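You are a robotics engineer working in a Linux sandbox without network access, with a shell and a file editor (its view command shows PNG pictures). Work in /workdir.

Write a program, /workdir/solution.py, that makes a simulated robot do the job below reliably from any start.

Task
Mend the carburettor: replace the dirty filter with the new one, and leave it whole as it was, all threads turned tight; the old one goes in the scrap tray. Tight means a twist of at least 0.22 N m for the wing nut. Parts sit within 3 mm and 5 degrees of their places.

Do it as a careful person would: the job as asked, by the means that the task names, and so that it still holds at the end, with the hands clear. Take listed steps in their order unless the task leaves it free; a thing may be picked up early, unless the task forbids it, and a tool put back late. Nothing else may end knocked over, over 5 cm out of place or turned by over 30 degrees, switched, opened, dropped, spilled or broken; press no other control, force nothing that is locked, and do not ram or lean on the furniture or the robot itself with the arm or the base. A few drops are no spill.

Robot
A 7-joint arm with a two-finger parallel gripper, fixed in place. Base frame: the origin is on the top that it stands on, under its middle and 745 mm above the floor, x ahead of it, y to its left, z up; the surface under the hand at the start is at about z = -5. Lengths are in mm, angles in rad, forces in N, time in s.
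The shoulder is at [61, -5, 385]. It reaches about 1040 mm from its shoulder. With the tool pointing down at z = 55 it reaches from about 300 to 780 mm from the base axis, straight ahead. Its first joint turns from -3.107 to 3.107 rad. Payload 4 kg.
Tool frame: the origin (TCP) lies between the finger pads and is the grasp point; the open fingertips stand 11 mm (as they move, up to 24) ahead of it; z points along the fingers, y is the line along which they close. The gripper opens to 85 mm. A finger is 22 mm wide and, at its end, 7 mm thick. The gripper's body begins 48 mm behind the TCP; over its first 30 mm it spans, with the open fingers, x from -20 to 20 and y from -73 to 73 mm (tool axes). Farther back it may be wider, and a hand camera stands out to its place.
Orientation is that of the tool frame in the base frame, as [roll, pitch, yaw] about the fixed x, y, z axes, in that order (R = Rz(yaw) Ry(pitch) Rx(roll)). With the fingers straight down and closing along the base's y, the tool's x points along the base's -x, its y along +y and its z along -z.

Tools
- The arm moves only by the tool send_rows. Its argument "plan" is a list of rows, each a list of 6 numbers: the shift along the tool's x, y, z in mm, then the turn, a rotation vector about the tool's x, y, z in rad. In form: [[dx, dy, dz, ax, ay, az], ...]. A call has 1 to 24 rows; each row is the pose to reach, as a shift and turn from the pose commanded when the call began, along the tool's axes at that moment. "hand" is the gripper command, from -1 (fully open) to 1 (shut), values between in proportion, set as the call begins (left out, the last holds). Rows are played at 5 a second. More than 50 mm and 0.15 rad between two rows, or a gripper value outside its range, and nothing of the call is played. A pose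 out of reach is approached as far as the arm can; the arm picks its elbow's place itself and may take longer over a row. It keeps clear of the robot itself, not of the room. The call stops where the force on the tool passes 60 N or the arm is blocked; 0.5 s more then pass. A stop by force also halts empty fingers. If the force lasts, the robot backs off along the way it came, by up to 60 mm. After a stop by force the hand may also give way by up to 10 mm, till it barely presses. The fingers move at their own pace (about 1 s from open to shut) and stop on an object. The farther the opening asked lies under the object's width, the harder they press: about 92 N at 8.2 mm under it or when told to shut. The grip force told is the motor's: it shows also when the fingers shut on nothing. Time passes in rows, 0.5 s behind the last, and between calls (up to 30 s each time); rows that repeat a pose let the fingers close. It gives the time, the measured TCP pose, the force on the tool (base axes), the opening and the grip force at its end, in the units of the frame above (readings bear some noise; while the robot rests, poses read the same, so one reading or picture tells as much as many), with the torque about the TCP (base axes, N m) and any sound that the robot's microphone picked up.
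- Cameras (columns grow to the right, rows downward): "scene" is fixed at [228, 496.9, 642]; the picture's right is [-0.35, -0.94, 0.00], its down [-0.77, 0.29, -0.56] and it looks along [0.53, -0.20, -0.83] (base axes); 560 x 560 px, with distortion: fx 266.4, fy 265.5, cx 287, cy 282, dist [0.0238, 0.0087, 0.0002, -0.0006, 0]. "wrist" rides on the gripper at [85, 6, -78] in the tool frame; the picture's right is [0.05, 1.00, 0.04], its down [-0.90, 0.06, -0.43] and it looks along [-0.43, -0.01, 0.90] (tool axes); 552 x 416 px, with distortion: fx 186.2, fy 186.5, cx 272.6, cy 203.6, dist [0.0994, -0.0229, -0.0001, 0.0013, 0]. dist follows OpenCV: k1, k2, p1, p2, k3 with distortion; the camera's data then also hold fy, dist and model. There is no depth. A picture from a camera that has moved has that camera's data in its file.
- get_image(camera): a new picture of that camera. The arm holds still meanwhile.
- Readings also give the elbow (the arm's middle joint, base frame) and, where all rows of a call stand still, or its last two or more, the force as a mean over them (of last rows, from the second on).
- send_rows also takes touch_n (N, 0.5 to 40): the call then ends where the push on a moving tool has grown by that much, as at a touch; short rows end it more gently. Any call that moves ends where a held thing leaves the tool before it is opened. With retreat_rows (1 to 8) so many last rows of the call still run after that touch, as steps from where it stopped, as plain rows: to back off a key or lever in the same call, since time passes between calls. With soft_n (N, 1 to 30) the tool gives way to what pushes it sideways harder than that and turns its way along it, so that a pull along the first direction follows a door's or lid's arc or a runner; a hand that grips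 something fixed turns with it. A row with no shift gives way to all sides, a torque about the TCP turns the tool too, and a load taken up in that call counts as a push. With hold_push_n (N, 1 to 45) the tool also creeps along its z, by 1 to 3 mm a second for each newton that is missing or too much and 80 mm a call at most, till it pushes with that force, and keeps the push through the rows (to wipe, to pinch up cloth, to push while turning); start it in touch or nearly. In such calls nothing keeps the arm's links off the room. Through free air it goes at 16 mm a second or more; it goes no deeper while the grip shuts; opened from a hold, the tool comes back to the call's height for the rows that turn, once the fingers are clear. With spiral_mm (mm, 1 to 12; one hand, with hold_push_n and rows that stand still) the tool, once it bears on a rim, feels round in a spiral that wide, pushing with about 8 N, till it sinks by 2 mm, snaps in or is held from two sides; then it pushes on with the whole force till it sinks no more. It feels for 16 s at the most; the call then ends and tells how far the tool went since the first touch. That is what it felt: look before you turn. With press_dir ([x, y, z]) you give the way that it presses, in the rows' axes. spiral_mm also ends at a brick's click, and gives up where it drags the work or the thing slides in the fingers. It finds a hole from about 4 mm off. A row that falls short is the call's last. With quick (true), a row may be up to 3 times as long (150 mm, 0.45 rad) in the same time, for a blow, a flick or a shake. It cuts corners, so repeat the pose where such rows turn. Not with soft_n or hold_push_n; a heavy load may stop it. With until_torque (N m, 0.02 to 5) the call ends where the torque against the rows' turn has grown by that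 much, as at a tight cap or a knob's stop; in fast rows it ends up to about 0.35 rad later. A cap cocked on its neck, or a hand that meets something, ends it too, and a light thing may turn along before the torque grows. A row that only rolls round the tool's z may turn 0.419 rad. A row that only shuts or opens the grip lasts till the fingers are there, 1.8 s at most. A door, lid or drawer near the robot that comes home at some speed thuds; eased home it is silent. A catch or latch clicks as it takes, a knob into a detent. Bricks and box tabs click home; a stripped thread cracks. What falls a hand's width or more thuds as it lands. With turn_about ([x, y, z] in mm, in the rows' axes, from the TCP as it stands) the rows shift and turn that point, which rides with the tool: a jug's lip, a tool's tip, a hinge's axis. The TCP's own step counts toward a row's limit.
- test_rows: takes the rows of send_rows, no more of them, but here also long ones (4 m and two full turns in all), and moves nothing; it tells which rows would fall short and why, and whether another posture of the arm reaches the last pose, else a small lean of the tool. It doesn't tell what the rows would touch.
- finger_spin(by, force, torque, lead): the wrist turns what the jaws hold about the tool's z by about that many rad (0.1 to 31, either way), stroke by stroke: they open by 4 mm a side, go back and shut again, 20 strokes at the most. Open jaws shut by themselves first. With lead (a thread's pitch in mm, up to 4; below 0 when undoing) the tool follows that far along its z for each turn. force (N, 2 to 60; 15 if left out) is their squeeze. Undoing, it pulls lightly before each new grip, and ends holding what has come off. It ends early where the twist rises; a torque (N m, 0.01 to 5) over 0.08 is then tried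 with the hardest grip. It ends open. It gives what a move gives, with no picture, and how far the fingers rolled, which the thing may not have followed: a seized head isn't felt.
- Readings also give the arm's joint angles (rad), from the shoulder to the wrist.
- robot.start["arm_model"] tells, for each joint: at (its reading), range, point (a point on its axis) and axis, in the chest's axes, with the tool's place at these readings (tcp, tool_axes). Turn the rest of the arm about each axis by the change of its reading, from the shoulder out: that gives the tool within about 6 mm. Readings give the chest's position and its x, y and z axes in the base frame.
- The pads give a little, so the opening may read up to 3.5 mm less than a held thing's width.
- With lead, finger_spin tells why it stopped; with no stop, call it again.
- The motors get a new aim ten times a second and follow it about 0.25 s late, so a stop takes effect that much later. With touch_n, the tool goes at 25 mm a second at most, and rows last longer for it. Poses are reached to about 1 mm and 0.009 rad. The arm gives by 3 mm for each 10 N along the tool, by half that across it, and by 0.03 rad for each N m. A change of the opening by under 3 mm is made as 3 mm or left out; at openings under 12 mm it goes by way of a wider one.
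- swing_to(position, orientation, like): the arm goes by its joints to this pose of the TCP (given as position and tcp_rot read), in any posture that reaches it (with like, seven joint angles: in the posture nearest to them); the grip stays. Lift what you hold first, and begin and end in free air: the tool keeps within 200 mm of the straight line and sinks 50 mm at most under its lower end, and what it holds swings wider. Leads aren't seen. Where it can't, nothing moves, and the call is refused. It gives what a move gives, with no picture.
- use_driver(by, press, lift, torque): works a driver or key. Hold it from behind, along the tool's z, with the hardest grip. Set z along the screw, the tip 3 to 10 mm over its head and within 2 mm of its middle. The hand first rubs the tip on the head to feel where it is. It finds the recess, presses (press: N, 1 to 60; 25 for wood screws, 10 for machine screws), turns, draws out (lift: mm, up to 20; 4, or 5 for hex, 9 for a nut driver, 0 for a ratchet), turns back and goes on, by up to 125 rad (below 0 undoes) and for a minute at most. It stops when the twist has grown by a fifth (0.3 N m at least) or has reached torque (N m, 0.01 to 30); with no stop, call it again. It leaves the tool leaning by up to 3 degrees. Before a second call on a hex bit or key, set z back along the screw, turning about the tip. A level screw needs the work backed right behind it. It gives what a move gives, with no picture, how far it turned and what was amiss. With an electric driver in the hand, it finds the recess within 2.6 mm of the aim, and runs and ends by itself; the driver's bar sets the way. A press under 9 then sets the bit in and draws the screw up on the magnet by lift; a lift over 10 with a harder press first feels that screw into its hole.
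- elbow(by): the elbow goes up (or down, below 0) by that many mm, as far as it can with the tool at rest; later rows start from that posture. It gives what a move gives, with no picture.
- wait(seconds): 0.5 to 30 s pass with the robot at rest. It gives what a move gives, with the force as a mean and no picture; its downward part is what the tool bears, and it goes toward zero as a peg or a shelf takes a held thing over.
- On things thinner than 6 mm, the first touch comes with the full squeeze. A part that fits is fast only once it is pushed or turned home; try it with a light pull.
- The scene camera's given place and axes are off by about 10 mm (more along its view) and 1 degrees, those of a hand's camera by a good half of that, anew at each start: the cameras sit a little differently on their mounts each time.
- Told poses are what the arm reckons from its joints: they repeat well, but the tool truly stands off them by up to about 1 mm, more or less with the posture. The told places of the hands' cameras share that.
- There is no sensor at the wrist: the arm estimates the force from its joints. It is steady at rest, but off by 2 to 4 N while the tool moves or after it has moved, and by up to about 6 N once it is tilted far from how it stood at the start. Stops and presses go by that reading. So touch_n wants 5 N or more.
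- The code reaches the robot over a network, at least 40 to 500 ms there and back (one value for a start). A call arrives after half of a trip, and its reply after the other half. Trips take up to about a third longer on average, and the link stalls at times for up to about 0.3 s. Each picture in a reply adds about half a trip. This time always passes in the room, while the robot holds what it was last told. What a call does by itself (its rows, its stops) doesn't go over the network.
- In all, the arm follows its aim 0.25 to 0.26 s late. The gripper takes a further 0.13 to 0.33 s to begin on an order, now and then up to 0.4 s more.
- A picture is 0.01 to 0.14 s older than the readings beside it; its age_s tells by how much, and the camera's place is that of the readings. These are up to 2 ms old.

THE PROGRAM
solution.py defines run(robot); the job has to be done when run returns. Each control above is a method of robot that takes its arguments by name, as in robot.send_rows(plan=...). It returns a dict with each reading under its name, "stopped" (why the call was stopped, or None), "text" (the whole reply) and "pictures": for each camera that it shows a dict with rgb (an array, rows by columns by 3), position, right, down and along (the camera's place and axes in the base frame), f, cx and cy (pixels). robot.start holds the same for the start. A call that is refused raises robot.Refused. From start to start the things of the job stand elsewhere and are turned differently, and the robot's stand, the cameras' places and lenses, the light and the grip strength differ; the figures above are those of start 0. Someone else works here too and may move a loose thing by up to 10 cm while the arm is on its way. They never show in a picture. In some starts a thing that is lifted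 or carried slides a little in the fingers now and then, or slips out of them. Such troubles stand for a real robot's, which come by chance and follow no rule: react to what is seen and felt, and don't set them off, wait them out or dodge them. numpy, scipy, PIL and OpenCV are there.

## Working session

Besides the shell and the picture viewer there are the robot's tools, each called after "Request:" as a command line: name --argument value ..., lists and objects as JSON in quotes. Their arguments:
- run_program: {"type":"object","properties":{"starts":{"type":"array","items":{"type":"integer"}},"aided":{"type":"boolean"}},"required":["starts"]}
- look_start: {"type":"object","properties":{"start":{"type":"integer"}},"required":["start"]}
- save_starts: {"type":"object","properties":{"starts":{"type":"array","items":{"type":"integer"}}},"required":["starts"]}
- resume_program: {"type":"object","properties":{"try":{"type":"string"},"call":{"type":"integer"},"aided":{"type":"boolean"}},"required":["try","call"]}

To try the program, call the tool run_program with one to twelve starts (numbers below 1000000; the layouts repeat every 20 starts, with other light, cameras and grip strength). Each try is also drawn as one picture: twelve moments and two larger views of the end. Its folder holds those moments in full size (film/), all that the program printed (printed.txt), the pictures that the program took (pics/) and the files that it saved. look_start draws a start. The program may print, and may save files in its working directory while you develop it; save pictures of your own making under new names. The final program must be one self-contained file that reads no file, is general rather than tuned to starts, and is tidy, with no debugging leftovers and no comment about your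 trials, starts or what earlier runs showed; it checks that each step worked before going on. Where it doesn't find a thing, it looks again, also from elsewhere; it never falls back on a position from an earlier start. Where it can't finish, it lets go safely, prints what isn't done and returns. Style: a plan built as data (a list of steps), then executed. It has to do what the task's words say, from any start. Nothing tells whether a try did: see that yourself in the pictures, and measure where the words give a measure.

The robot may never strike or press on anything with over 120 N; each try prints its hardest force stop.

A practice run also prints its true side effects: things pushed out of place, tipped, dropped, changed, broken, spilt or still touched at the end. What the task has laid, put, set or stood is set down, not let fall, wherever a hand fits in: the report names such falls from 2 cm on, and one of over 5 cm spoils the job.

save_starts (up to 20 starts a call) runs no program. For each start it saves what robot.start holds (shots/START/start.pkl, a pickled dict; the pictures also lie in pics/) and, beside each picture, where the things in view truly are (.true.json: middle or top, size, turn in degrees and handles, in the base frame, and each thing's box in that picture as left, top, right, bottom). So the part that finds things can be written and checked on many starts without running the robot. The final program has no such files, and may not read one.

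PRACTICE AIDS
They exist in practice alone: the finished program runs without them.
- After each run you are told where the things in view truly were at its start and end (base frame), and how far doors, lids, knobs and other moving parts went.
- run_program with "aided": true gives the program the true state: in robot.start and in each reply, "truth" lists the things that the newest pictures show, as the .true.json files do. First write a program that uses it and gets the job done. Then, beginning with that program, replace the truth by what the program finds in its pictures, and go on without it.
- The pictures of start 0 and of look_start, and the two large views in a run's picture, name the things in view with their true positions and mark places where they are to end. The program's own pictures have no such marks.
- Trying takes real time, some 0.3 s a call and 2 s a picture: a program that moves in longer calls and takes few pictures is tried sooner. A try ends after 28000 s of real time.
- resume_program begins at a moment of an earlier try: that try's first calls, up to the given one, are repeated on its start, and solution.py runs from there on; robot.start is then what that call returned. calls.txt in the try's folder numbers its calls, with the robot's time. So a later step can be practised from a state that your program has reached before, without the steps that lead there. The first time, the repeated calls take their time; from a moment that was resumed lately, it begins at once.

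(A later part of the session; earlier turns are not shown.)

View /tmp/m_scene0.png

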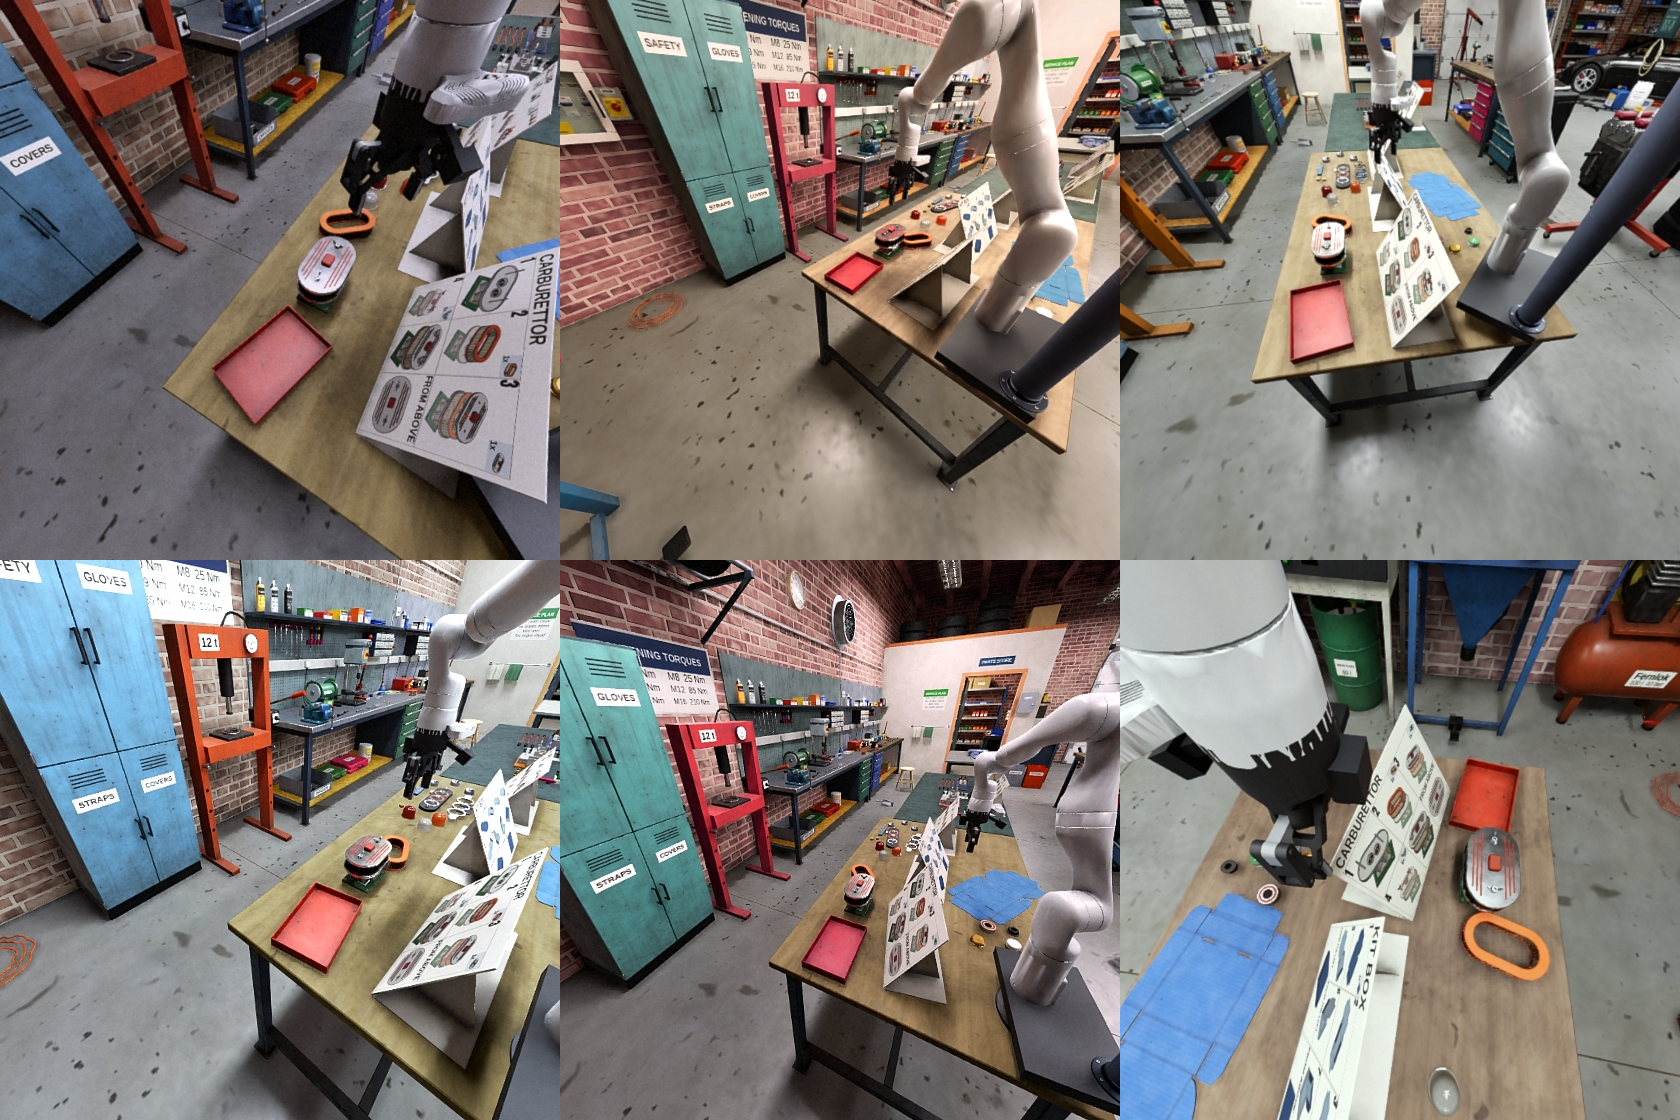

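View /tmp/m_wrist0.png

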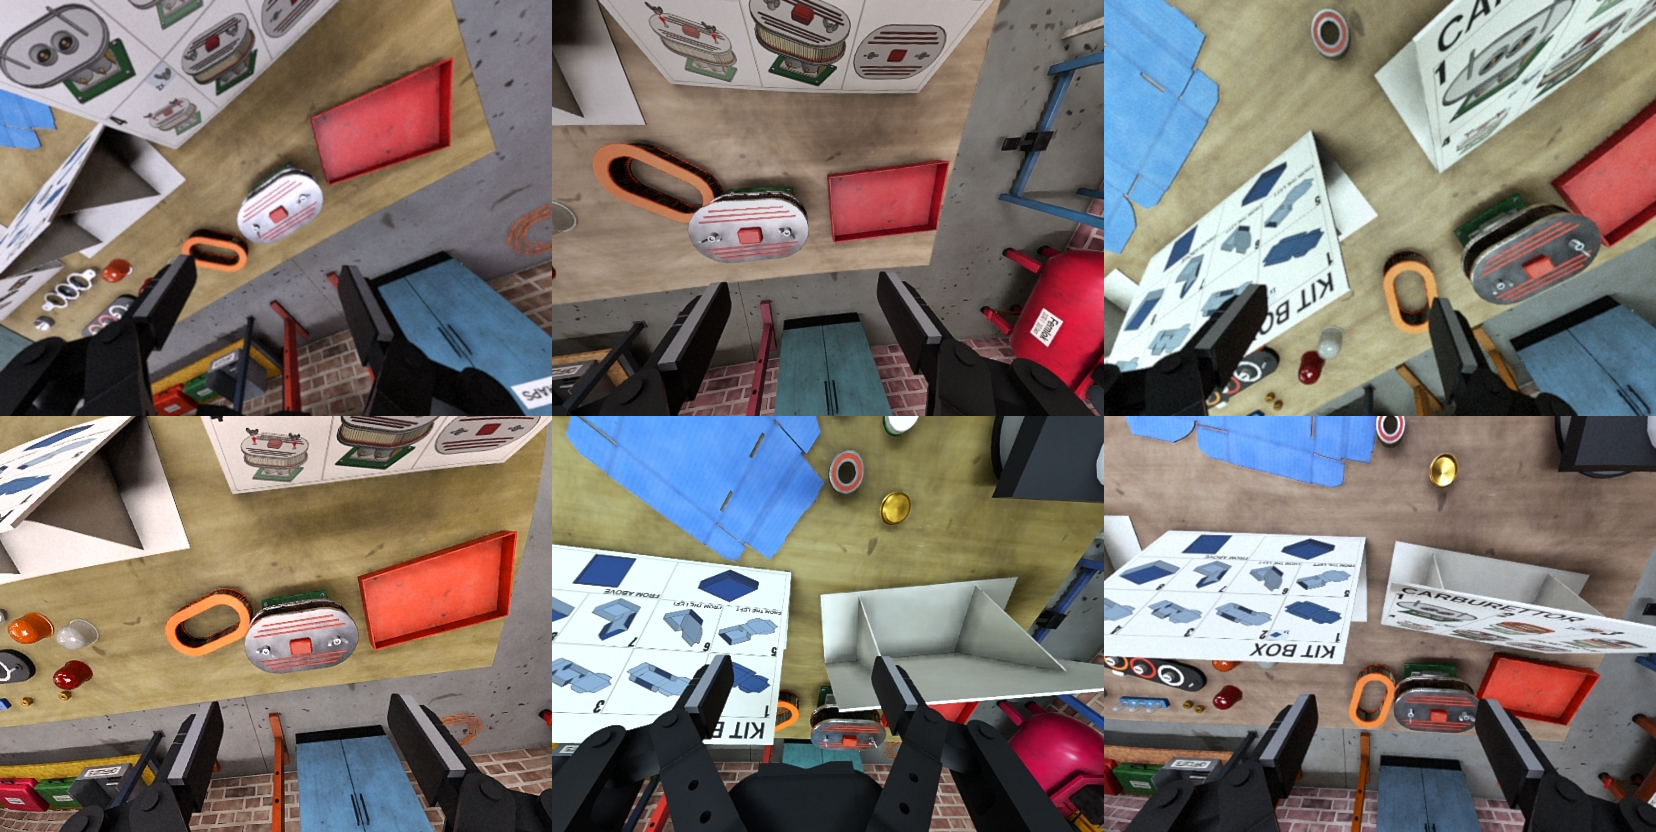

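View /tmp/m_scene1.png

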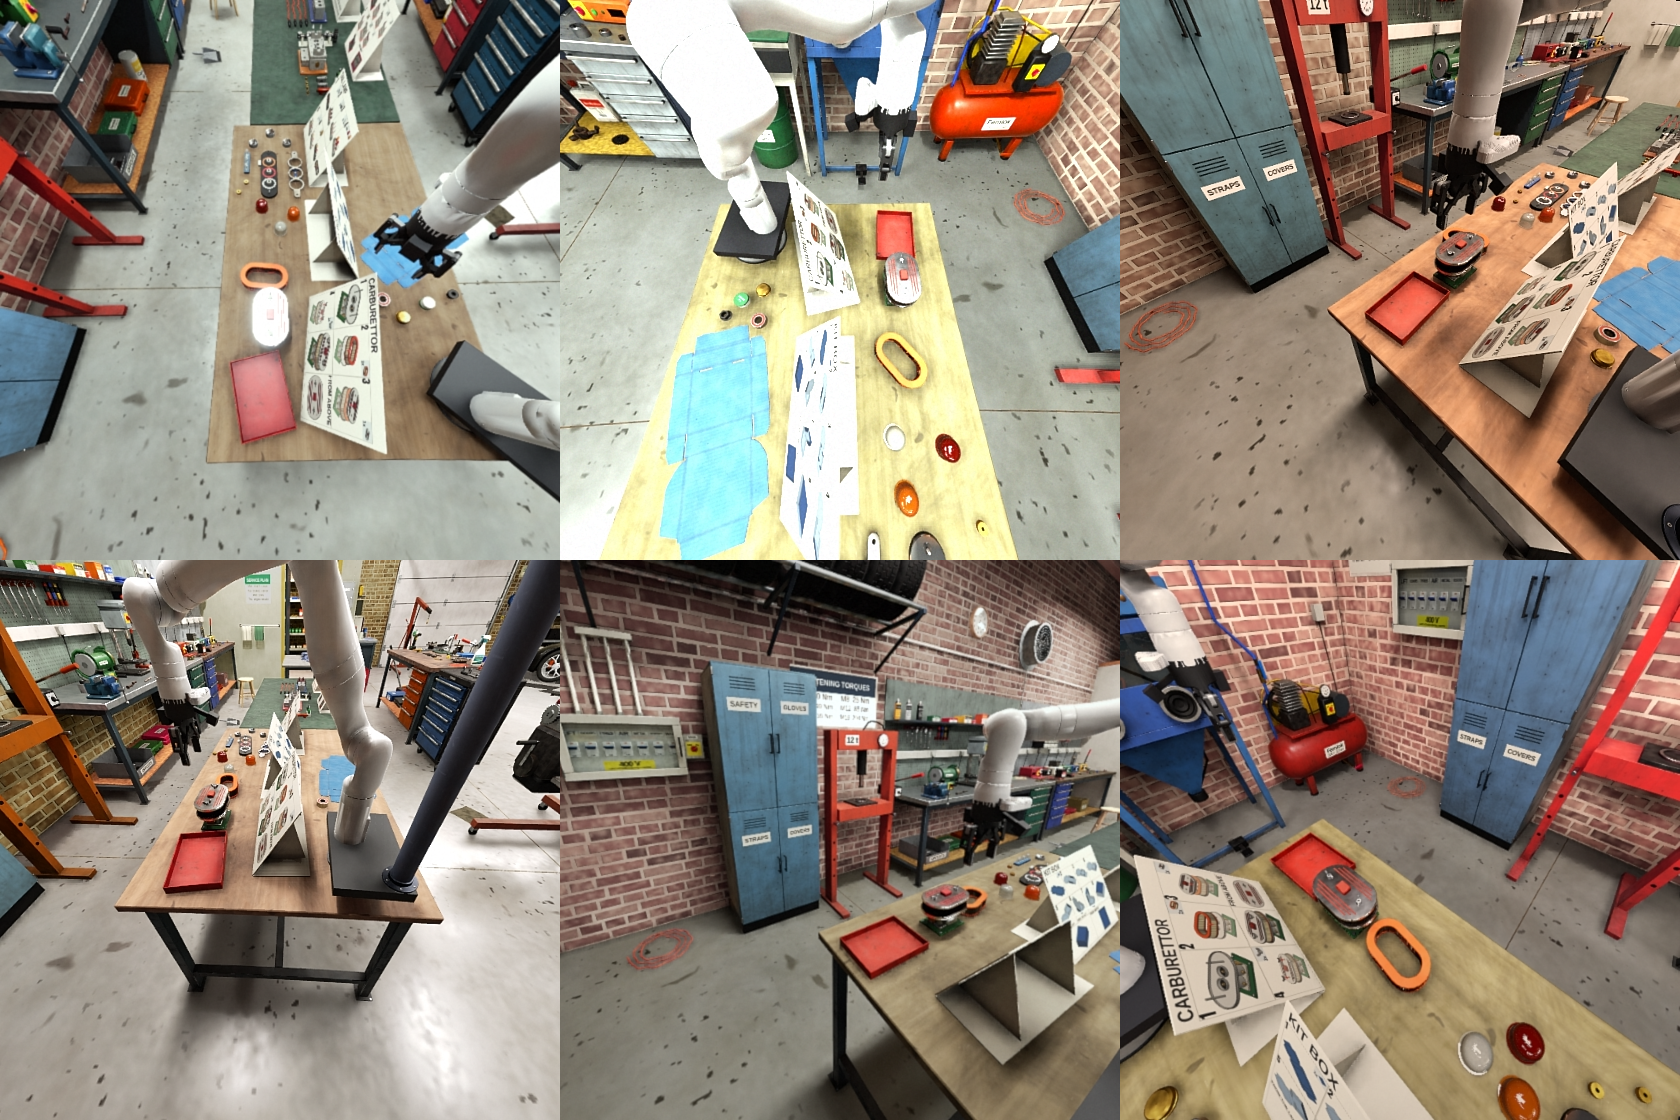

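View /tmp/m_wrist1.png

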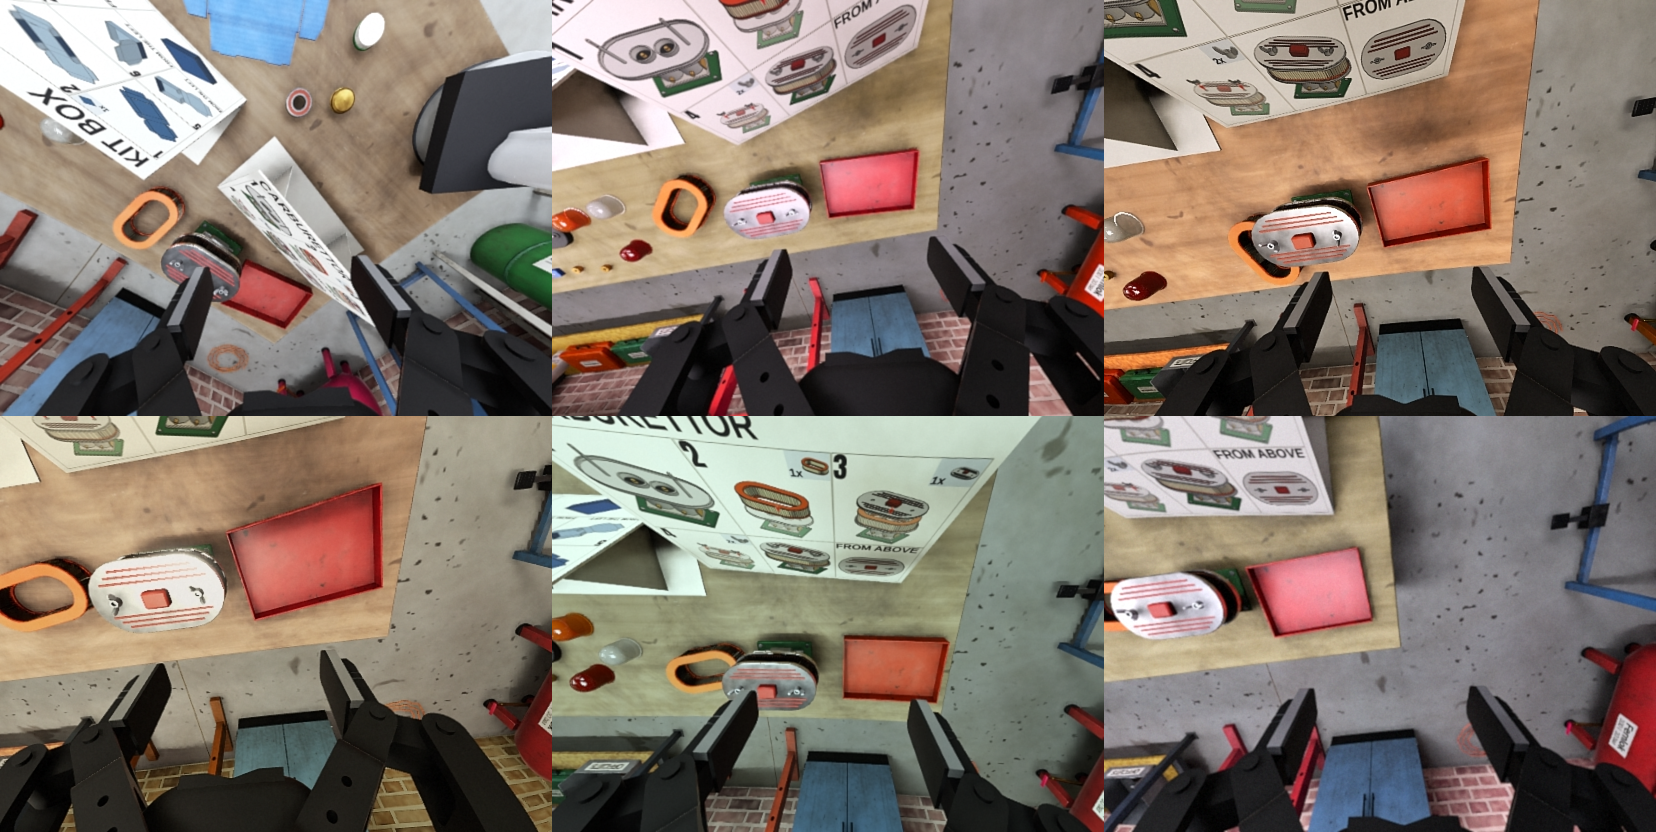

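View /tmp/m_scene2.png

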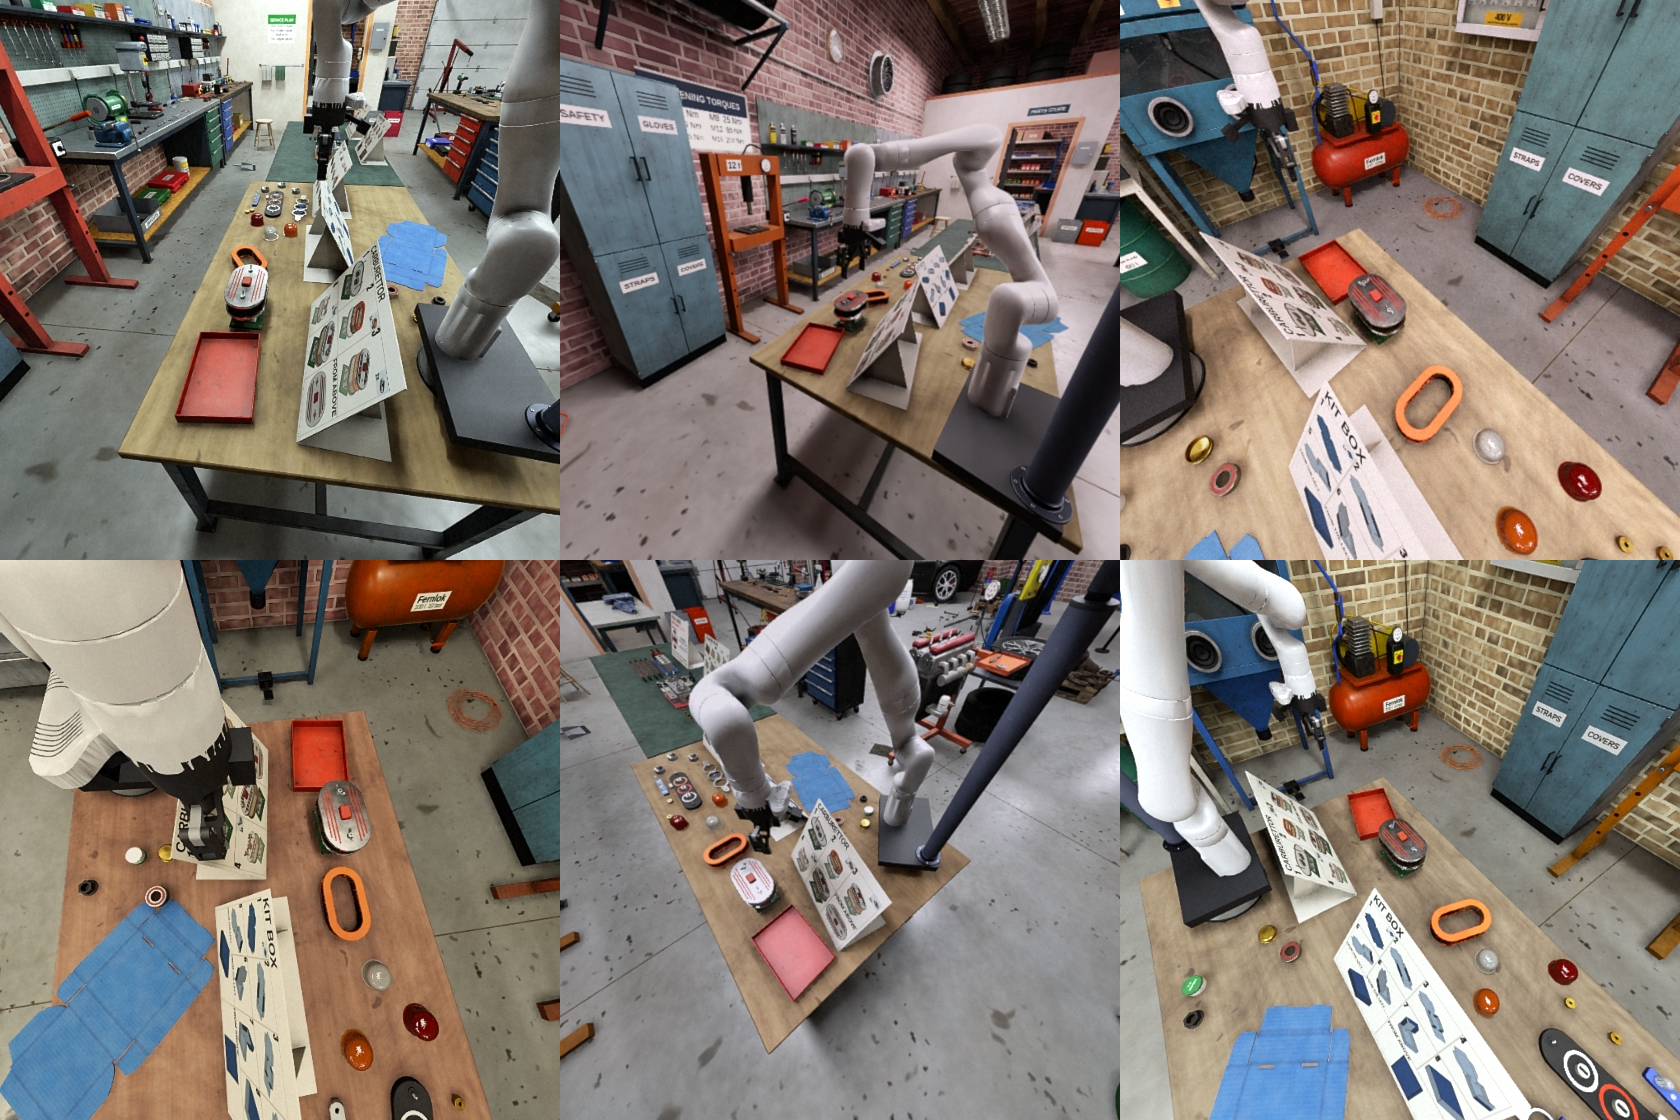

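View /tmp/m_wrist2.png

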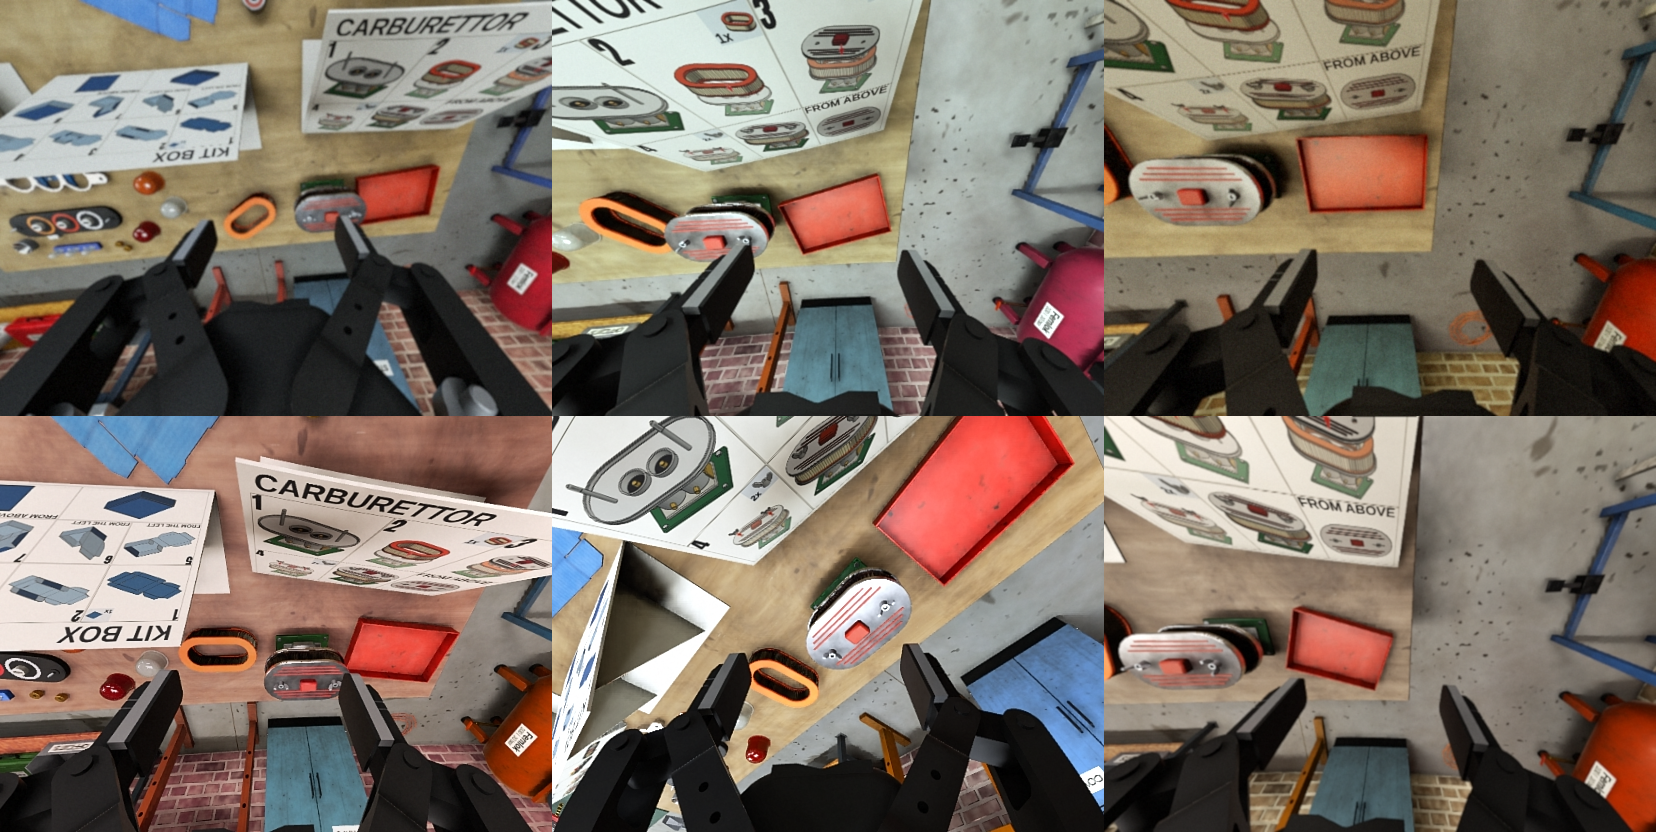

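```bash
cd /workdir && mkdir -p dev && cat > /tmp/b.py <<'E'
import json,pickle,numpy as np
from scipy.spatial.transform import Rotation as Rot
np.set_printoptions(precision=3,suppress=True,linewidth=200)
for s in range(20):
    d=pickle.load(open(f'shots/{s}/start.pkl','rb'))
    R=Rot.from_euler('xyz',d['tcp_rot']).as_matrix(); w=d['pictures']['wrist']; sc=d['pictures']['scene']
    print(s,(R.T@(w['position']-d['position'])).round(1),R.T@w['along'],R.T@w['right'],w['f'],w['rgb'].shape,w['dist'][:2],w['model'],sc['f'],np.array(d['joint angles']))
E
python3 /tmp/b.py
cat > dev/lib0.py <<'E'
import numpy as np, pickle, json
from scipy.spatial.transform import Rotation as Rot
np.set_printoptions(precision=2,suppress=True,linewidth=200)
def down(yaw, tilt=0.0):
    """Tool pointing down; yaw 0 has the camera toward -x, closing along y."""
    return Rot.from_euler('z',yaw).as_matrix()@np.diag([-1.,1,-1])@Rot.from_euler('y',tilt).as_matrix()
class Arm:
    def __init__(s,robot):
        s.r=robot; s.take(robot.start); s.cp=s.p.copy(); s.cR=s.R.copy(); s.n=0; s.log=[]
    def take(s,o):
        s.o=o
        if 'position' in o:
            s.p=np.array(o['position'],float); s.R=Rot.from_euler('xyz',o['tcp_rot']).as_matrix()
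        return o
    def say(s,tag):
        print('##',tag,'|',' ; '.join(l for l in s.o['text'].split('\n') if not l.startswith(('chest','elbow'))))
    def sync(s):
        s.cp=s.p.copy(); s.cR=s.R.copy()
    def go(s,p=None,R=None,step=40,rstep=0.14,hold=0,**kw):
        p=s.cp if p is None else np.array(p,float); R=s.cR if R is None else R
        while True:
            d=s.cR.T@(p-s.cp); w=Rot.from_matrix(s.cR.T@R).as_rotvec()
            n=max(1,int(np.ceil(max(np.linalg.norm(d)/step,np.linalg.norm(w)/rstep))))
            m=min(n,24-hold)
            rows=[list(map(float,np.r_[d,w]*(i+1)/n)) for i in range(m)]
            if m==n: rows+= [rows[-1]]*hold
            o=s.take(s.r.send_rows(plan=rows,**kw))
            if o['stopped']:
                s.sync(); return o
            s.cp=s.cp+s.cR@d*m/n; s.cR=s.cR@Rot.from_rotvec(w*m/n).as_matrix()
            if m==n: return o
    def hand(s,h): return s.go(hand=h)
    def shot(s,tag,cam='wrist'):
        o=s.r.get_image(camera=cam)
        s.log.append((tag,o,s.o)); pickle.dump(s.log,open('log.pkl','wb'))
        return o
def truth(o,name):
    return [t for t in o.get('truth',[]) if t['name']==name and 'centre' in t]
E
cat > dev/e1.py <<'E'
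def run(robot):
    a=Arm(robot)
    print(robot.start.keys()); print(robot.start['truth'])
    lid=truth(robot.start,'air cleaner lid')[0]
    c=np.array(lid['centre']); yaw=np.radians(lid['yaw']-90)
    R=down(yaw)
    a.go([c[0],c[1],330],R); a.say('above'); print(a.o.keys(), a.o.get('pictures',{}).keys())
    o=a.shot('a'); print(o.keys(), o['text'])
    a.go([c[0],c[1],230],R); a.say('b'); a.shot('b')
    a.go([c[0],c[1],170],R); a.say('c'); a.shot('c'); a.shot('cs','scene')
    f=np.array([np.cos(yaw),np.sin(yaw),0])
    a.go(np.array([c[0],c[1],160])+f*60,R); a.say('d'); a.shot('d')
    for n in truth(robot.start,'wing nut'):
        p=np.array(n['centre']); p[2]=160
        a.go(p+f*60,R); a.say('e'); a.shot('e')
        a.go(p,R); a.say('f'); a.shot('f')
    a.go([c[0],c[1],200],R)
    for h in (-0.5,0,0.3,0.5,0.7,0.9,1):
        a.hand(h); a.say('h%.1f'%h)
        if h in (0,0.5,1): a.shot('h')
    print(robot.test_rows(plan=[[0,0,0,0,0,3.0],[0,0,0,0,0,-3.0]])['text'])
E
cat dev/lib0.py dev/e1.py > solution.py
```

```text
0 [ 86.4   6.1 -78. ] [-0.429 -0.012  0.903] [0.049 0.998 0.036] 186.2 (416, 552, 3) [ 0.099 -0.023] radial 266.4 [ 0.241  0.501 -0.45   1.356  0.216  1.333  2.447]
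1 [ 84.9   3.3 -73.8] [-0.38   0.07   0.922] [-0.007  0.997 -0.079] 176.5 (416, 552, 3) [ 0.1  -0.02] radial 221.3 [ 0.183  0.588  0.805  1.538 -0.443  1.204 -2.445]
2 [ 80.3   2.5 -72.1] [-0.358  0.032  0.933] [0.095 0.995 0.003] 225.2 (416, 552, 3) [ 0.089 -0.038] radial 231.1 [ 0.452  0.56   0.85   1.538 -0.436  1.243 -2.677]
3 [ 83.8  -3.3 -76.9] [-0.429 -0.052  0.902] [-0.076  0.997  0.021] 216.4 (416, 552, 3) [ 0.041 -0.022] radial 290.8 [-0.108  0.513  0.564  1.466 -0.281  1.241 -2.44 ]
4 [ 77.5  -1.6 -78.3] [-0.493  0.065  0.868] [ 0.045  0.998 -0.05 ] 208.4 (416, 552, 3) [ 0.037 -0.009] radial 253.9 [-1.133  0.367  0.065  1.662 -0.024  1.114 -1.936]
5 [ 82.3  -4.8 -79.3] [-0.375 -0.041  0.926] [-0.012  0.999  0.039] 208.3 (416, 552, 3) [ 0.055 -0.02 ] radial 249.9 [-0.953  0.351  0.093  1.424 -0.031  1.367 -2.098]
6 [ 81.5  -0.5 -79.7] [-0.362 -0.02   0.932] [-0.08   0.997 -0.009] 191.3 (416, 552, 3) [0.033 0.016] radial 223.7 [-1.562  0.367  0.065  1.431 -0.023  1.346 -1.513]
7 [ 83.2  -3.9 -79.7] [-0.49  -0.052  0.87 ] [-0.102  0.995  0.002] 193.6 (416, 552, 3) [ 0.035 -0.007] radial 230.2 [-0.836  0.834 -1.71   1.597  0.827  1.656  2.292]
8 [ 86.    1.3 -77.2] [-0.386 -0.059  0.921] [-0.071  0.997  0.034] 195.8 (416, 552, 3) [ 0.1   -0.027] radial 252.3 [-0.38   0.653 -0.955  1.443  0.538  1.319  2.531]
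9 [ 78.7   2.9 -75.7] [-0.459 -0.004  0.888] [-0.08   0.996 -0.037] 224.3 (416, 552, 3) [ 0.096 -0.039] radial 248.1 [ 0.408  0.548  0.808  1.487 -0.403  1.278 -2.697]
10 [ 82.    4.4 -78. ] [-0.356 -0.042  0.933] [0.032 0.998 0.058] 198.6 (416, 552, 3) [ 0.061 -0.007] radial 274.6 [ 2.231 -0.74   1.534  1.71   0.742  1.492  2.361]
11 [ 80.2  -3.9 -80.1] [-0.377  0.004  0.926] [-0.014  1.    -0.01 ] 210.7 (416, 552, 3) [ 0.076 -0.029] radial 238.1 [ 0.367  0.449 -0.216  1.258  0.094  1.443  2.569]
12 [ 78.8   4.6 -77.4] [-0.456  0.016  0.89 ] [-0.019  0.999 -0.027] 178.3 (416, 552, 3) [ 0.028 -0.002] radial 284.2 [-0.276  0.298  0.436  1.506 -0.129  1.363 -2.421]
13 [ 82.1   5.5 -79.5] [-0.432  0.04   0.901] [ 0.052  0.998 -0.019] 179.4 (416, 552, 3) [ 0.081 -0.01 ] radial 262.9 [-0.759  0.771 -1.497  1.618  0.771  1.485  2.349]
14 [ 81.5  -5.2 -75.3] [-0.374  0.054  0.926] [ 0.079  0.997 -0.027] 204.0 (416, 552, 3) [0.031 0.002] radial 243.3 [-0.136  0.597 -0.829  1.405  0.442  1.33   2.431]
15 [ 84.1   1.4 -72.9] [-0.494  0.065  0.867] [ 0.065  0.997 -0.038] 206.7 (416, 552, 3) [ 0.061 -0.01 ] radial 237.9 [-0.841  0.365  0.101  1.487 -0.038  1.29  -2.196]
16 [ 83.6   5.2 -78.1] [-0.501  0.001  0.866] [-0.047  0.999 -0.028] 228.9 (416, 552, 3) [ 0.035 -0.022] radial 223.0 [ 0.531  0.508 -0.213  1.492  0.112  1.152  2.379]
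17 [ 77.6   6.2 -74.4] [-0.355 -0.016  0.935] [0.045 0.998 0.034] 167.0 (416, 552, 3) [ 0.09  -0.012] radial 268.0 [-0.169  0.445 -0.789  1.766  0.353  1.079  2.402]
18 [ 82.6   2.1 -77.6] [-0.429 -0.017  0.903] [-0.097  0.995 -0.027] 214.9 (416, 552, 3) [ 0.033 -0.014] radial 248.7 [-0.726  0.276  0.134  1.585 -0.038  1.283 -2.276]
19 [ 77.4   2.5 -75. ] [-0.508 -0.048  0.86 ] [-0.035  0.999  0.034] 203.2 (416, 552, 3) [0.042 0.002] radial 274.6 [-0.518  0.524  0.255  1.485 -0.138  1.15  -2.344]
```

Request:
run_program --starts '[0]' --aided true

```text
start 0: the program ran to its end; ended at 20 s after 29 calls; force stops 0; side effects: none; picture: runs/002_start0/film.png
truly, at the start (base frame, mm): new filter middle [766.0, 82.0, 16.0], turned -100.0 degrees; air cleaner lid middle [580.0, 251.0, 116.0], turned 130.0 degrees; wing nut middle [617.0, 207.0, 122.0], turned 25.0 degrees; wing nut middle [542.0, 295.0, 122.0], turned 130.0 degrees; dirty filter middle [580.0, 251.0, 88.0], turned 130.0 degrees; scrap tray top [431.0, 445.0, -1.0], turned 113.0 degrees; carburettor leaflet middle [285.0, 111.0, 127.0], turned 128.0 degrees; scrap tray middle [431.0, 445.0, 10.0], turned 113.0 degrees
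truly, at the end (base frame, mm): new filter middle [766.0, 82.0, 16.0], turned -100.0 degrees; air cleaner lid middle [580.0, 251.0, 116.0], turned 130.0 degrees; wing nut middle [617.0, 207.0, 122.0], turned 25.0 degrees; wing nut middle [542.0, 295.0, 122.0], turned 130.0 degrees; dirty filter middle [580.0, 251.0, 88.0], turned 130.0 degrees; scrap tray top [431.0, 445.0, -1.0], turned 113.0 degrees; scrap tray middle [431.0, 445.0, 10.0], turned 113.0 degrees; carburettor leaflet middle [285.0, 111.0, 127.0], turned 128.0 degrees; white lens middle [851.0, -51.0, 18.0], turned 118.0 degrees
] ; tcp_rot: [-3.14, 0.002, -2.442] ; ft_force: [-0.4, -1.6, 0.1] ; mean force: [-0.3, -1.57, 0.19] ; moment: [0.08, -0.18, -0.12] ; width: 64.4 ; grip_force: 0.4 ; joint angles: [0.028, 1.019, -0.929, 1.271, 0.81, 1.23, 2.866] ; joints allow a turn about the tool's z of: [6.283, -0.349]
## h0.0 | time: 13.9 ; position: [580.0, 251.5, 200.1] ; tcp_rot: [-3.14, 0.002, -2.442] ; ft_force: [-0.3, -1.5, 0.3] ; mean force: [-0.31, -1.58, 0.19] ; moment: [0.08, -0.16, -0.12] ; width: 42.5 ; grip_force: 0.4 ; joint angles: [0.028, 1.019, -0.929, 1.271, 0.81, 1.23, 2.866] ; joints allow a turn about the tool's z of: [6.283, -0.349]
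## h0.3 | time: 15.2 ; position: [580.0, 251.5, 200.1] ; tcp_rot: [-3.14, 0.002, -2.442] ; ft_force: [-0.3, -1.6, 0.3] ; mean force: [-0.29, -1.57, 0.2] ; moment: [0.08, -0.16, -0.12] ; width: 30.2 ; grip_force: 0.0 ; joint angles: [0.028, 1.019, -0.929, 1.271, 0.81, 1.23, 2.866] ; joints allow a turn about the tool's z of: [6.283, -0.349]
## h0.5 | time: 16.5 ; position: [580.0, 251.5, 200.1] ; tcp_rot: [-3.14, 0.002, -2.442] ; ft_force: [-0.2, -1.5, 0.2] ; mean force: [-0.28, -1.57, 0.21] ; moment: [0.07, -0.16, -0.11] ; width: 21.2 ; grip_force: 0.1 ; joint angles: [0.028, 1.019, -0.929, 1.271, 0.81, 1.23, 2.866] ; joints allow a turn about the tool's z of: [6.283, -0.349]
## h0.7 | time: 17.8 ; position: [580.0, 251.5, 200.1] ; tcp_rot: [-3.14, 0.002, -2.442] ; ft_force: [-0.4, -1.6, 0.2] ; mean force: [-0.27, -1.58, 0.19] ; moment: [0.09, -0.17, -0.12] ; width: 12.2 ; grip_force: 0.1 ; joint angles: [0.028, 1.019, -0.929, 1.271, 0.81, 1.23, 2.866] ; joints allow a turn about the tool's z of: [6.283, -0.349]
## h0.9 | time: 18.8 ; position: [580.0, 251.5, 200.1] ; tcp_rot: [-3.14, 0.002, -2.442] ; ft_force: [-0.2, -1.6, 0.2] ; mean force: [-0.28, -1.57, 0.19] ; moment: [0.08, -0.16, -0.12] ; width: 4.7 ; grip_force: 0.0 ; joint angles: [0.028, 1.019, -0.929, 1.271, 0.81, 1.23, 2.866] ; joints allow a turn about the tool's z of: [6.283, -0.349]
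## h1.0 | time: 19.9 ; position: [580.0, 251.5, 200.1] ; tcp_rot: [-3.14, 0.002, -2.442] ; ft_force: [-0.3, -1.6, 0.2] ; mean force: [-0.27, -1.57, 0.2] ; moment: [0.07, -0.17, -0.11] ; width: 0.0 ; grip_force: 71.3 ; joint angles: [0.028, 1.019, -0.929, 1.271, 0.81, 1.23, 2.866] ; joints allow a turn about the tool's z of: [6.283, -0.349]
would fall short: row 2 (row 2: joint 7 at its end (1 is at the shoulder); short by 2.0 mm and 2.566 rad; another posture of the arm reaches the last pose)
```

```bash
cd /workdir && ls -R runs/002_start0 | head -80; head -c 5000 runs/002_start0/printed.txt; cat runs/002_start0/calls.txt | cut -c1-200 | head
```

```text
runs/002_start0:
calls.txt
film
film.png
log.pkl
pics
printed.txt
solution.py

runs/002_start0/film:
00_0s.png
01_0s.png
02_4s.png
03_4s.png
04_4s.png
05_10s.png
06_10s.png
07_17s.png
08_17s.png
09_17s.png
10_20s.png
11_20s.png

runs/002_start0/pics:
000_scene.json
000_scene.png
000_wrist.json
000_wrist.png
002_wrist.json
002_wrist.png
004_wrist.json
004_wrist.png
006_wrist.json
006_wrist.png
007_scene.json
007_scene.png
009_wrist.json
009_wrist.png
011_wrist.json
011_wrist.png
013_wrist.json
013_wrist.png
015_wrist.json
015_wrist.png
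018_wrist.json
018_wrist.png
022_wrist.json
022_wrist.png
026_wrist.json
026_wrist.png
030_wrist.json
030_wrist.png
dict_keys(['stopped', 'text', 'time', 'position', 'tcp_rot', 'ft_force', 'moment', 'width', 'grip_force', 'joint angles', 'elbow', 'chest position', 'chest axes', 'truth', 'pictures', 'arm_model'])
[{'name': 'new filter', 'centre': [766.0, 82.0, 16.0], 'size': [180.0, 103.0, 43.0], 'yaw': -100.0, 'tilt': 0, 'foot_top_z': [-5.0, 38.0]}, {'name': 'air cleaner lid', 'centre': [580.0, 251.0, 116.0], 'size': [190.0, 113.0, 24.0], 'yaw': 130.0, 'tilt': 0, 'foot_top_z': [104.0, 129.0]}, {'name': 'wing nut', 'centre': [617.0, 207.0, 122.0], 'size': [32.0, 13.0, 17.0], 'yaw': 25.0, 'tilt': 0, 'foot_top_z': [114.0, 131.0]}, {'name': 'wing nut', 'centre': [542.0, 295.0, 122.0], 'size': [32.0, 13.0, 17.0], 'yaw': 130.0, 'tilt': 0, 'foot_top_z': [113.0, 130.0]}, {'name': 'dirty filter', 'centre': [580.0, 251.0, 88.0], 'size': [180.0, 103.0, 43.0], 'yaw': 130.0, 'tilt': 0, 'foot_top_z': [66.0, 109.0]}, {'name': 'scrap tray', 'top': [431.0, 445.0, -1.0], 'size': [228.0, 143.0], 'yaw': 113.0}, {'name': 'carburettor leaflet', 'centre': [285.0, 111.0, 127.0], 'size': [420.0, 193.0, 265.0], 'yaw': 128.0, 'tilt': 0, 'foot_top_z': [-5.0, 260.0]}, {'name': 'scrap tray', 'centre': [431.0, 445.0, 10.0], 'size': [237.0, 153.0, 32.0], 'yaw': 113.0, 'tilt': 0, 'foot_top_z': [-5.0, 26.0]}]
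## above | time: 1.8 ; position: [580.8, 251.1, 329.8] ; tcp_rot: [-3.14, 0.002, -2.44] ; ft_force: [-0.1, 0.2, 1.2] ; moment: [-0.17, -0.04, -0.04] ; width: 85.3 ; grip_force: 0.0 ; joint angles: [0.113, 0.817, -0.778, 1.068, 0.543, 1.443, 3.061] ; joints allow a turn about the tool's z of: [6.283, 0.0]
dict_keys(['stopped', 'text', 'time', 'position', 'tcp_rot', 'ft_force', 'moment', 'width', 'grip_force', 'joint angles', 'elbow', "joints allow a turn about the tool's z of", 'chest position', 'chest axes', 'truth', 'pictures']) dict_keys([])
dict_keys(['stopped', 'text', 'taken', 'truth', 'pictures']) taken
## b | time: 3.1 ; position: [580.0, 251.5, 229.9] ; tcp_rot: [-3.138, 0.0, -2.441] ; ft_force: [-1.0, -1.3, 1.0] ; moment: [0.17, -0.23, -0.02] ; width: 85.3 ; grip_force: 0.2 ; joint angles: [0.105, 0.909, -0.735, 1.239, 0.604, 1.21, 2.991] ; joints allow a turn about the tool's z of: [6.283, -0.175]
## c | time: 4.2 ; position: [579.7, 251.4, 169.3] ; tcp_rot: [-3.138, 0.0, -2.441] ; ft_force: [0.6, -0.7, 1.7] ; moment: [-0.04, 0.17, -0.09] ; width: 85.3 ; grip_force: 0.0 ; joint angles: [0.112, 0.983, -0.696, 1.3, 0.653, 1.086, 2.953] ; joints allow a turn about the tool's z of: [6.283, -0.349]
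## d | time: 5.4 ; position: [625.4, 290.3, 159.6] ; tcp_rot: [-3.138, -0.002, -2.441] ; ft_force: [-1.2, -0.9, 2.1] ; moment: [0.13, -0.17, -0.05] ; width: 85.3 ; grip_force: 0.1 ; joint angles: [0.209, 1.108, -0.684, 1.014, 0.651, 1.213, 3.021] ; joints allow a turn about the tool's z of: [6.283, -0.175]
## e | time: 6.5 ; position: [663.1, 246.1, 160.1] ; tcp_rot: [3.141, 0.002, -2.442] ; ft_force: [0.4, 0.3, 0.2] ; moment: [-0.15, 0.17, -0.1] ; width: 85.3 ; grip_force: 0.1 ; joint angles: [0.089, 1.197, -0.89, 0.923, 0.845, 1.319, 3.058] ; joints allow a turn about the tool's z of: [6.283, 0.0]
## f | time: 7.5 ; position: [616.8, 206.7, 160.8] ; tcp_rot: [-3.136, 0.005, -2.441] ; ft_force: [0.4, -1.6, 2.3] ; moment: [0.26, 0.03, -0.12] ; width: 85.3 ; grip_force: 0.1 ; joint angles: [-0.038, 1.093, -0.895, 1.236, 0.848, 1.185, 2.96] ; joints allow a turn about the tool's z of: [6.283, -0.175]
## e | time: 9.0 ; position: [588.1, 334.2, 159.8] ; tcp_rot: [-3.136, 0.0, -2.443] ; ft_force: [-1.0, -2.3, 0.9] ; moment: [0.28, -0.21, -0.01] ; width: 85.3 ; grip_force: 0.0 ; joint angles: [0.23, 1.14, -0.864, 1.072, 0.822, 1.25, 2.827] ; joints allow a turn about the tool's z of: [6.283, -0.349]
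## f | time: 10.2 ; position: [542.4, 294.5, 160.3] ; tcp_rot: [-3.136, 0.003, -2.441] ; ft_force: [-0.6, -0.3, 0.3] ; moment: [-0.03, 0.0, 0.13] ; width: 85.3 ; grip_force: 0.0 ; joint angles: [0.126, 1.038, -0.874, 1.361, 0.831, 1.119, 2.728] ; joints allow a turn about the tool's z of: [6.283, -0.524]
## h-0.5 | time: 12.5 ; position: [580.0, 251.5, 200.1] ; tcp_rot: [-3.14, 0.002, -2.442] ; ft_force: [-0.4, -1.6, 0.1] ; mean force: [-0.3, -1.57, 0.19] ; moment: [0.08, -0.18, -0.12] ; width: 64.4 ; grip_force: 0.4 ; joint angles: [0.028, 1.019, -0.929, 1.271, 0.81, 1.23, 2.866] ; joints allow a turn about the tool's z of: [6.283, -0.349]
## h0.0 | time: 13.9 ; position: [580.0, 251.5, 200.1] ; tcp_rot: [-3.14, 0.002, -2.442] ; ft_force: [-0.3, -1.5, 0.3] ; mean force: [-0.31, -1.58, 0.19] ; moment: [0.08, -0.16, -0.12] ; width: 42.5 ; grip_force: 0.4 ; joint angles: [0.028, 1.019, -0.929, 1.271, 0.81, 1.23, 2.866] ; joints allow a turn about the tool's z of: [6.283, -0.349]
## h0.3 | time: 15.2 ; position: [580.0, 251.5, 200.1] ; tcp_rot: [-3.14, 0.002, -2.442] ; ft_force: [-0.3, -1.6, 0.3] ; mean force: [-0.29, -1.57, 0.2] ; moment: [0.08, -0.16, -0.12] ; width: 30.2 ; grip_force: 0.0 ; joint angles: [0.028, 1.019, -0.929, 1.271, 0.81, 1.23, 2.866] ; joint1 1.8 s send_rows
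2 1.9 s get_image
3 3.1 s send_rows
4 3.2 s get_image
5 4.2 s send_rows
6 4.3 s get_image
7 4.3 s get_image
8 5.4 s send_rows
9 5.4 s get_image
10 6.5 s send_rows
```

```bash
cd /workdir && cat > dev/mont.py <<'E'
import sys
from PIL import Image, ImageDraw
import os
def mont(files,out,cols=3,crop=None,scale=1):
    ims=[]
    for f in files:
        im=Image.open(f).convert('RGB') if isinstance(f,str) else Image.fromarray(f)
        if crop: im=im.crop(crop)
        if scale!=1: im=im.resize((int(im.width*scale),int(im.height*scale)),Image.LANCZOS)
        if isinstance(f,str): ImageDraw.Draw(im).text((3,3),'/'.join(f.split('/')[-3::2]),fill=(0,255,0))
        ims.append(im)
    w=max(i.width for i in ims);h=max(i.height for i in ims)
    M=Image.new('RGB',(w*min(cols,len(ims)),h*((len(ims)+cols-1)//cols)))
    for i,im in enumerate(ims): M.paste(im,((i%cols)*w,(i//cols)*h))
    M.save(out)
if __name__=='__main__':
    import argparse
    p=argparse.ArgumentParser();p.add_argument('f',nargs='+');p.add_argument('-o',default='/tmp/m.png');p.add_argument('-c',type=int,default=3);p.add_argument('-s',type=float,default=1);p.add_argument('-b')
    a=p.parse_args(); mont(a.f,a.o,a.c,a.b and tuple(map(int,a.b.split(','))),a.s)
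E
P=runs/002_start0/pics; python3 dev/mont.py $P/00{4,6,9}_wrist.png $P/0{11,13,18}_wrist.png -c 2 -s 1.5
```

```text
(no output)
```

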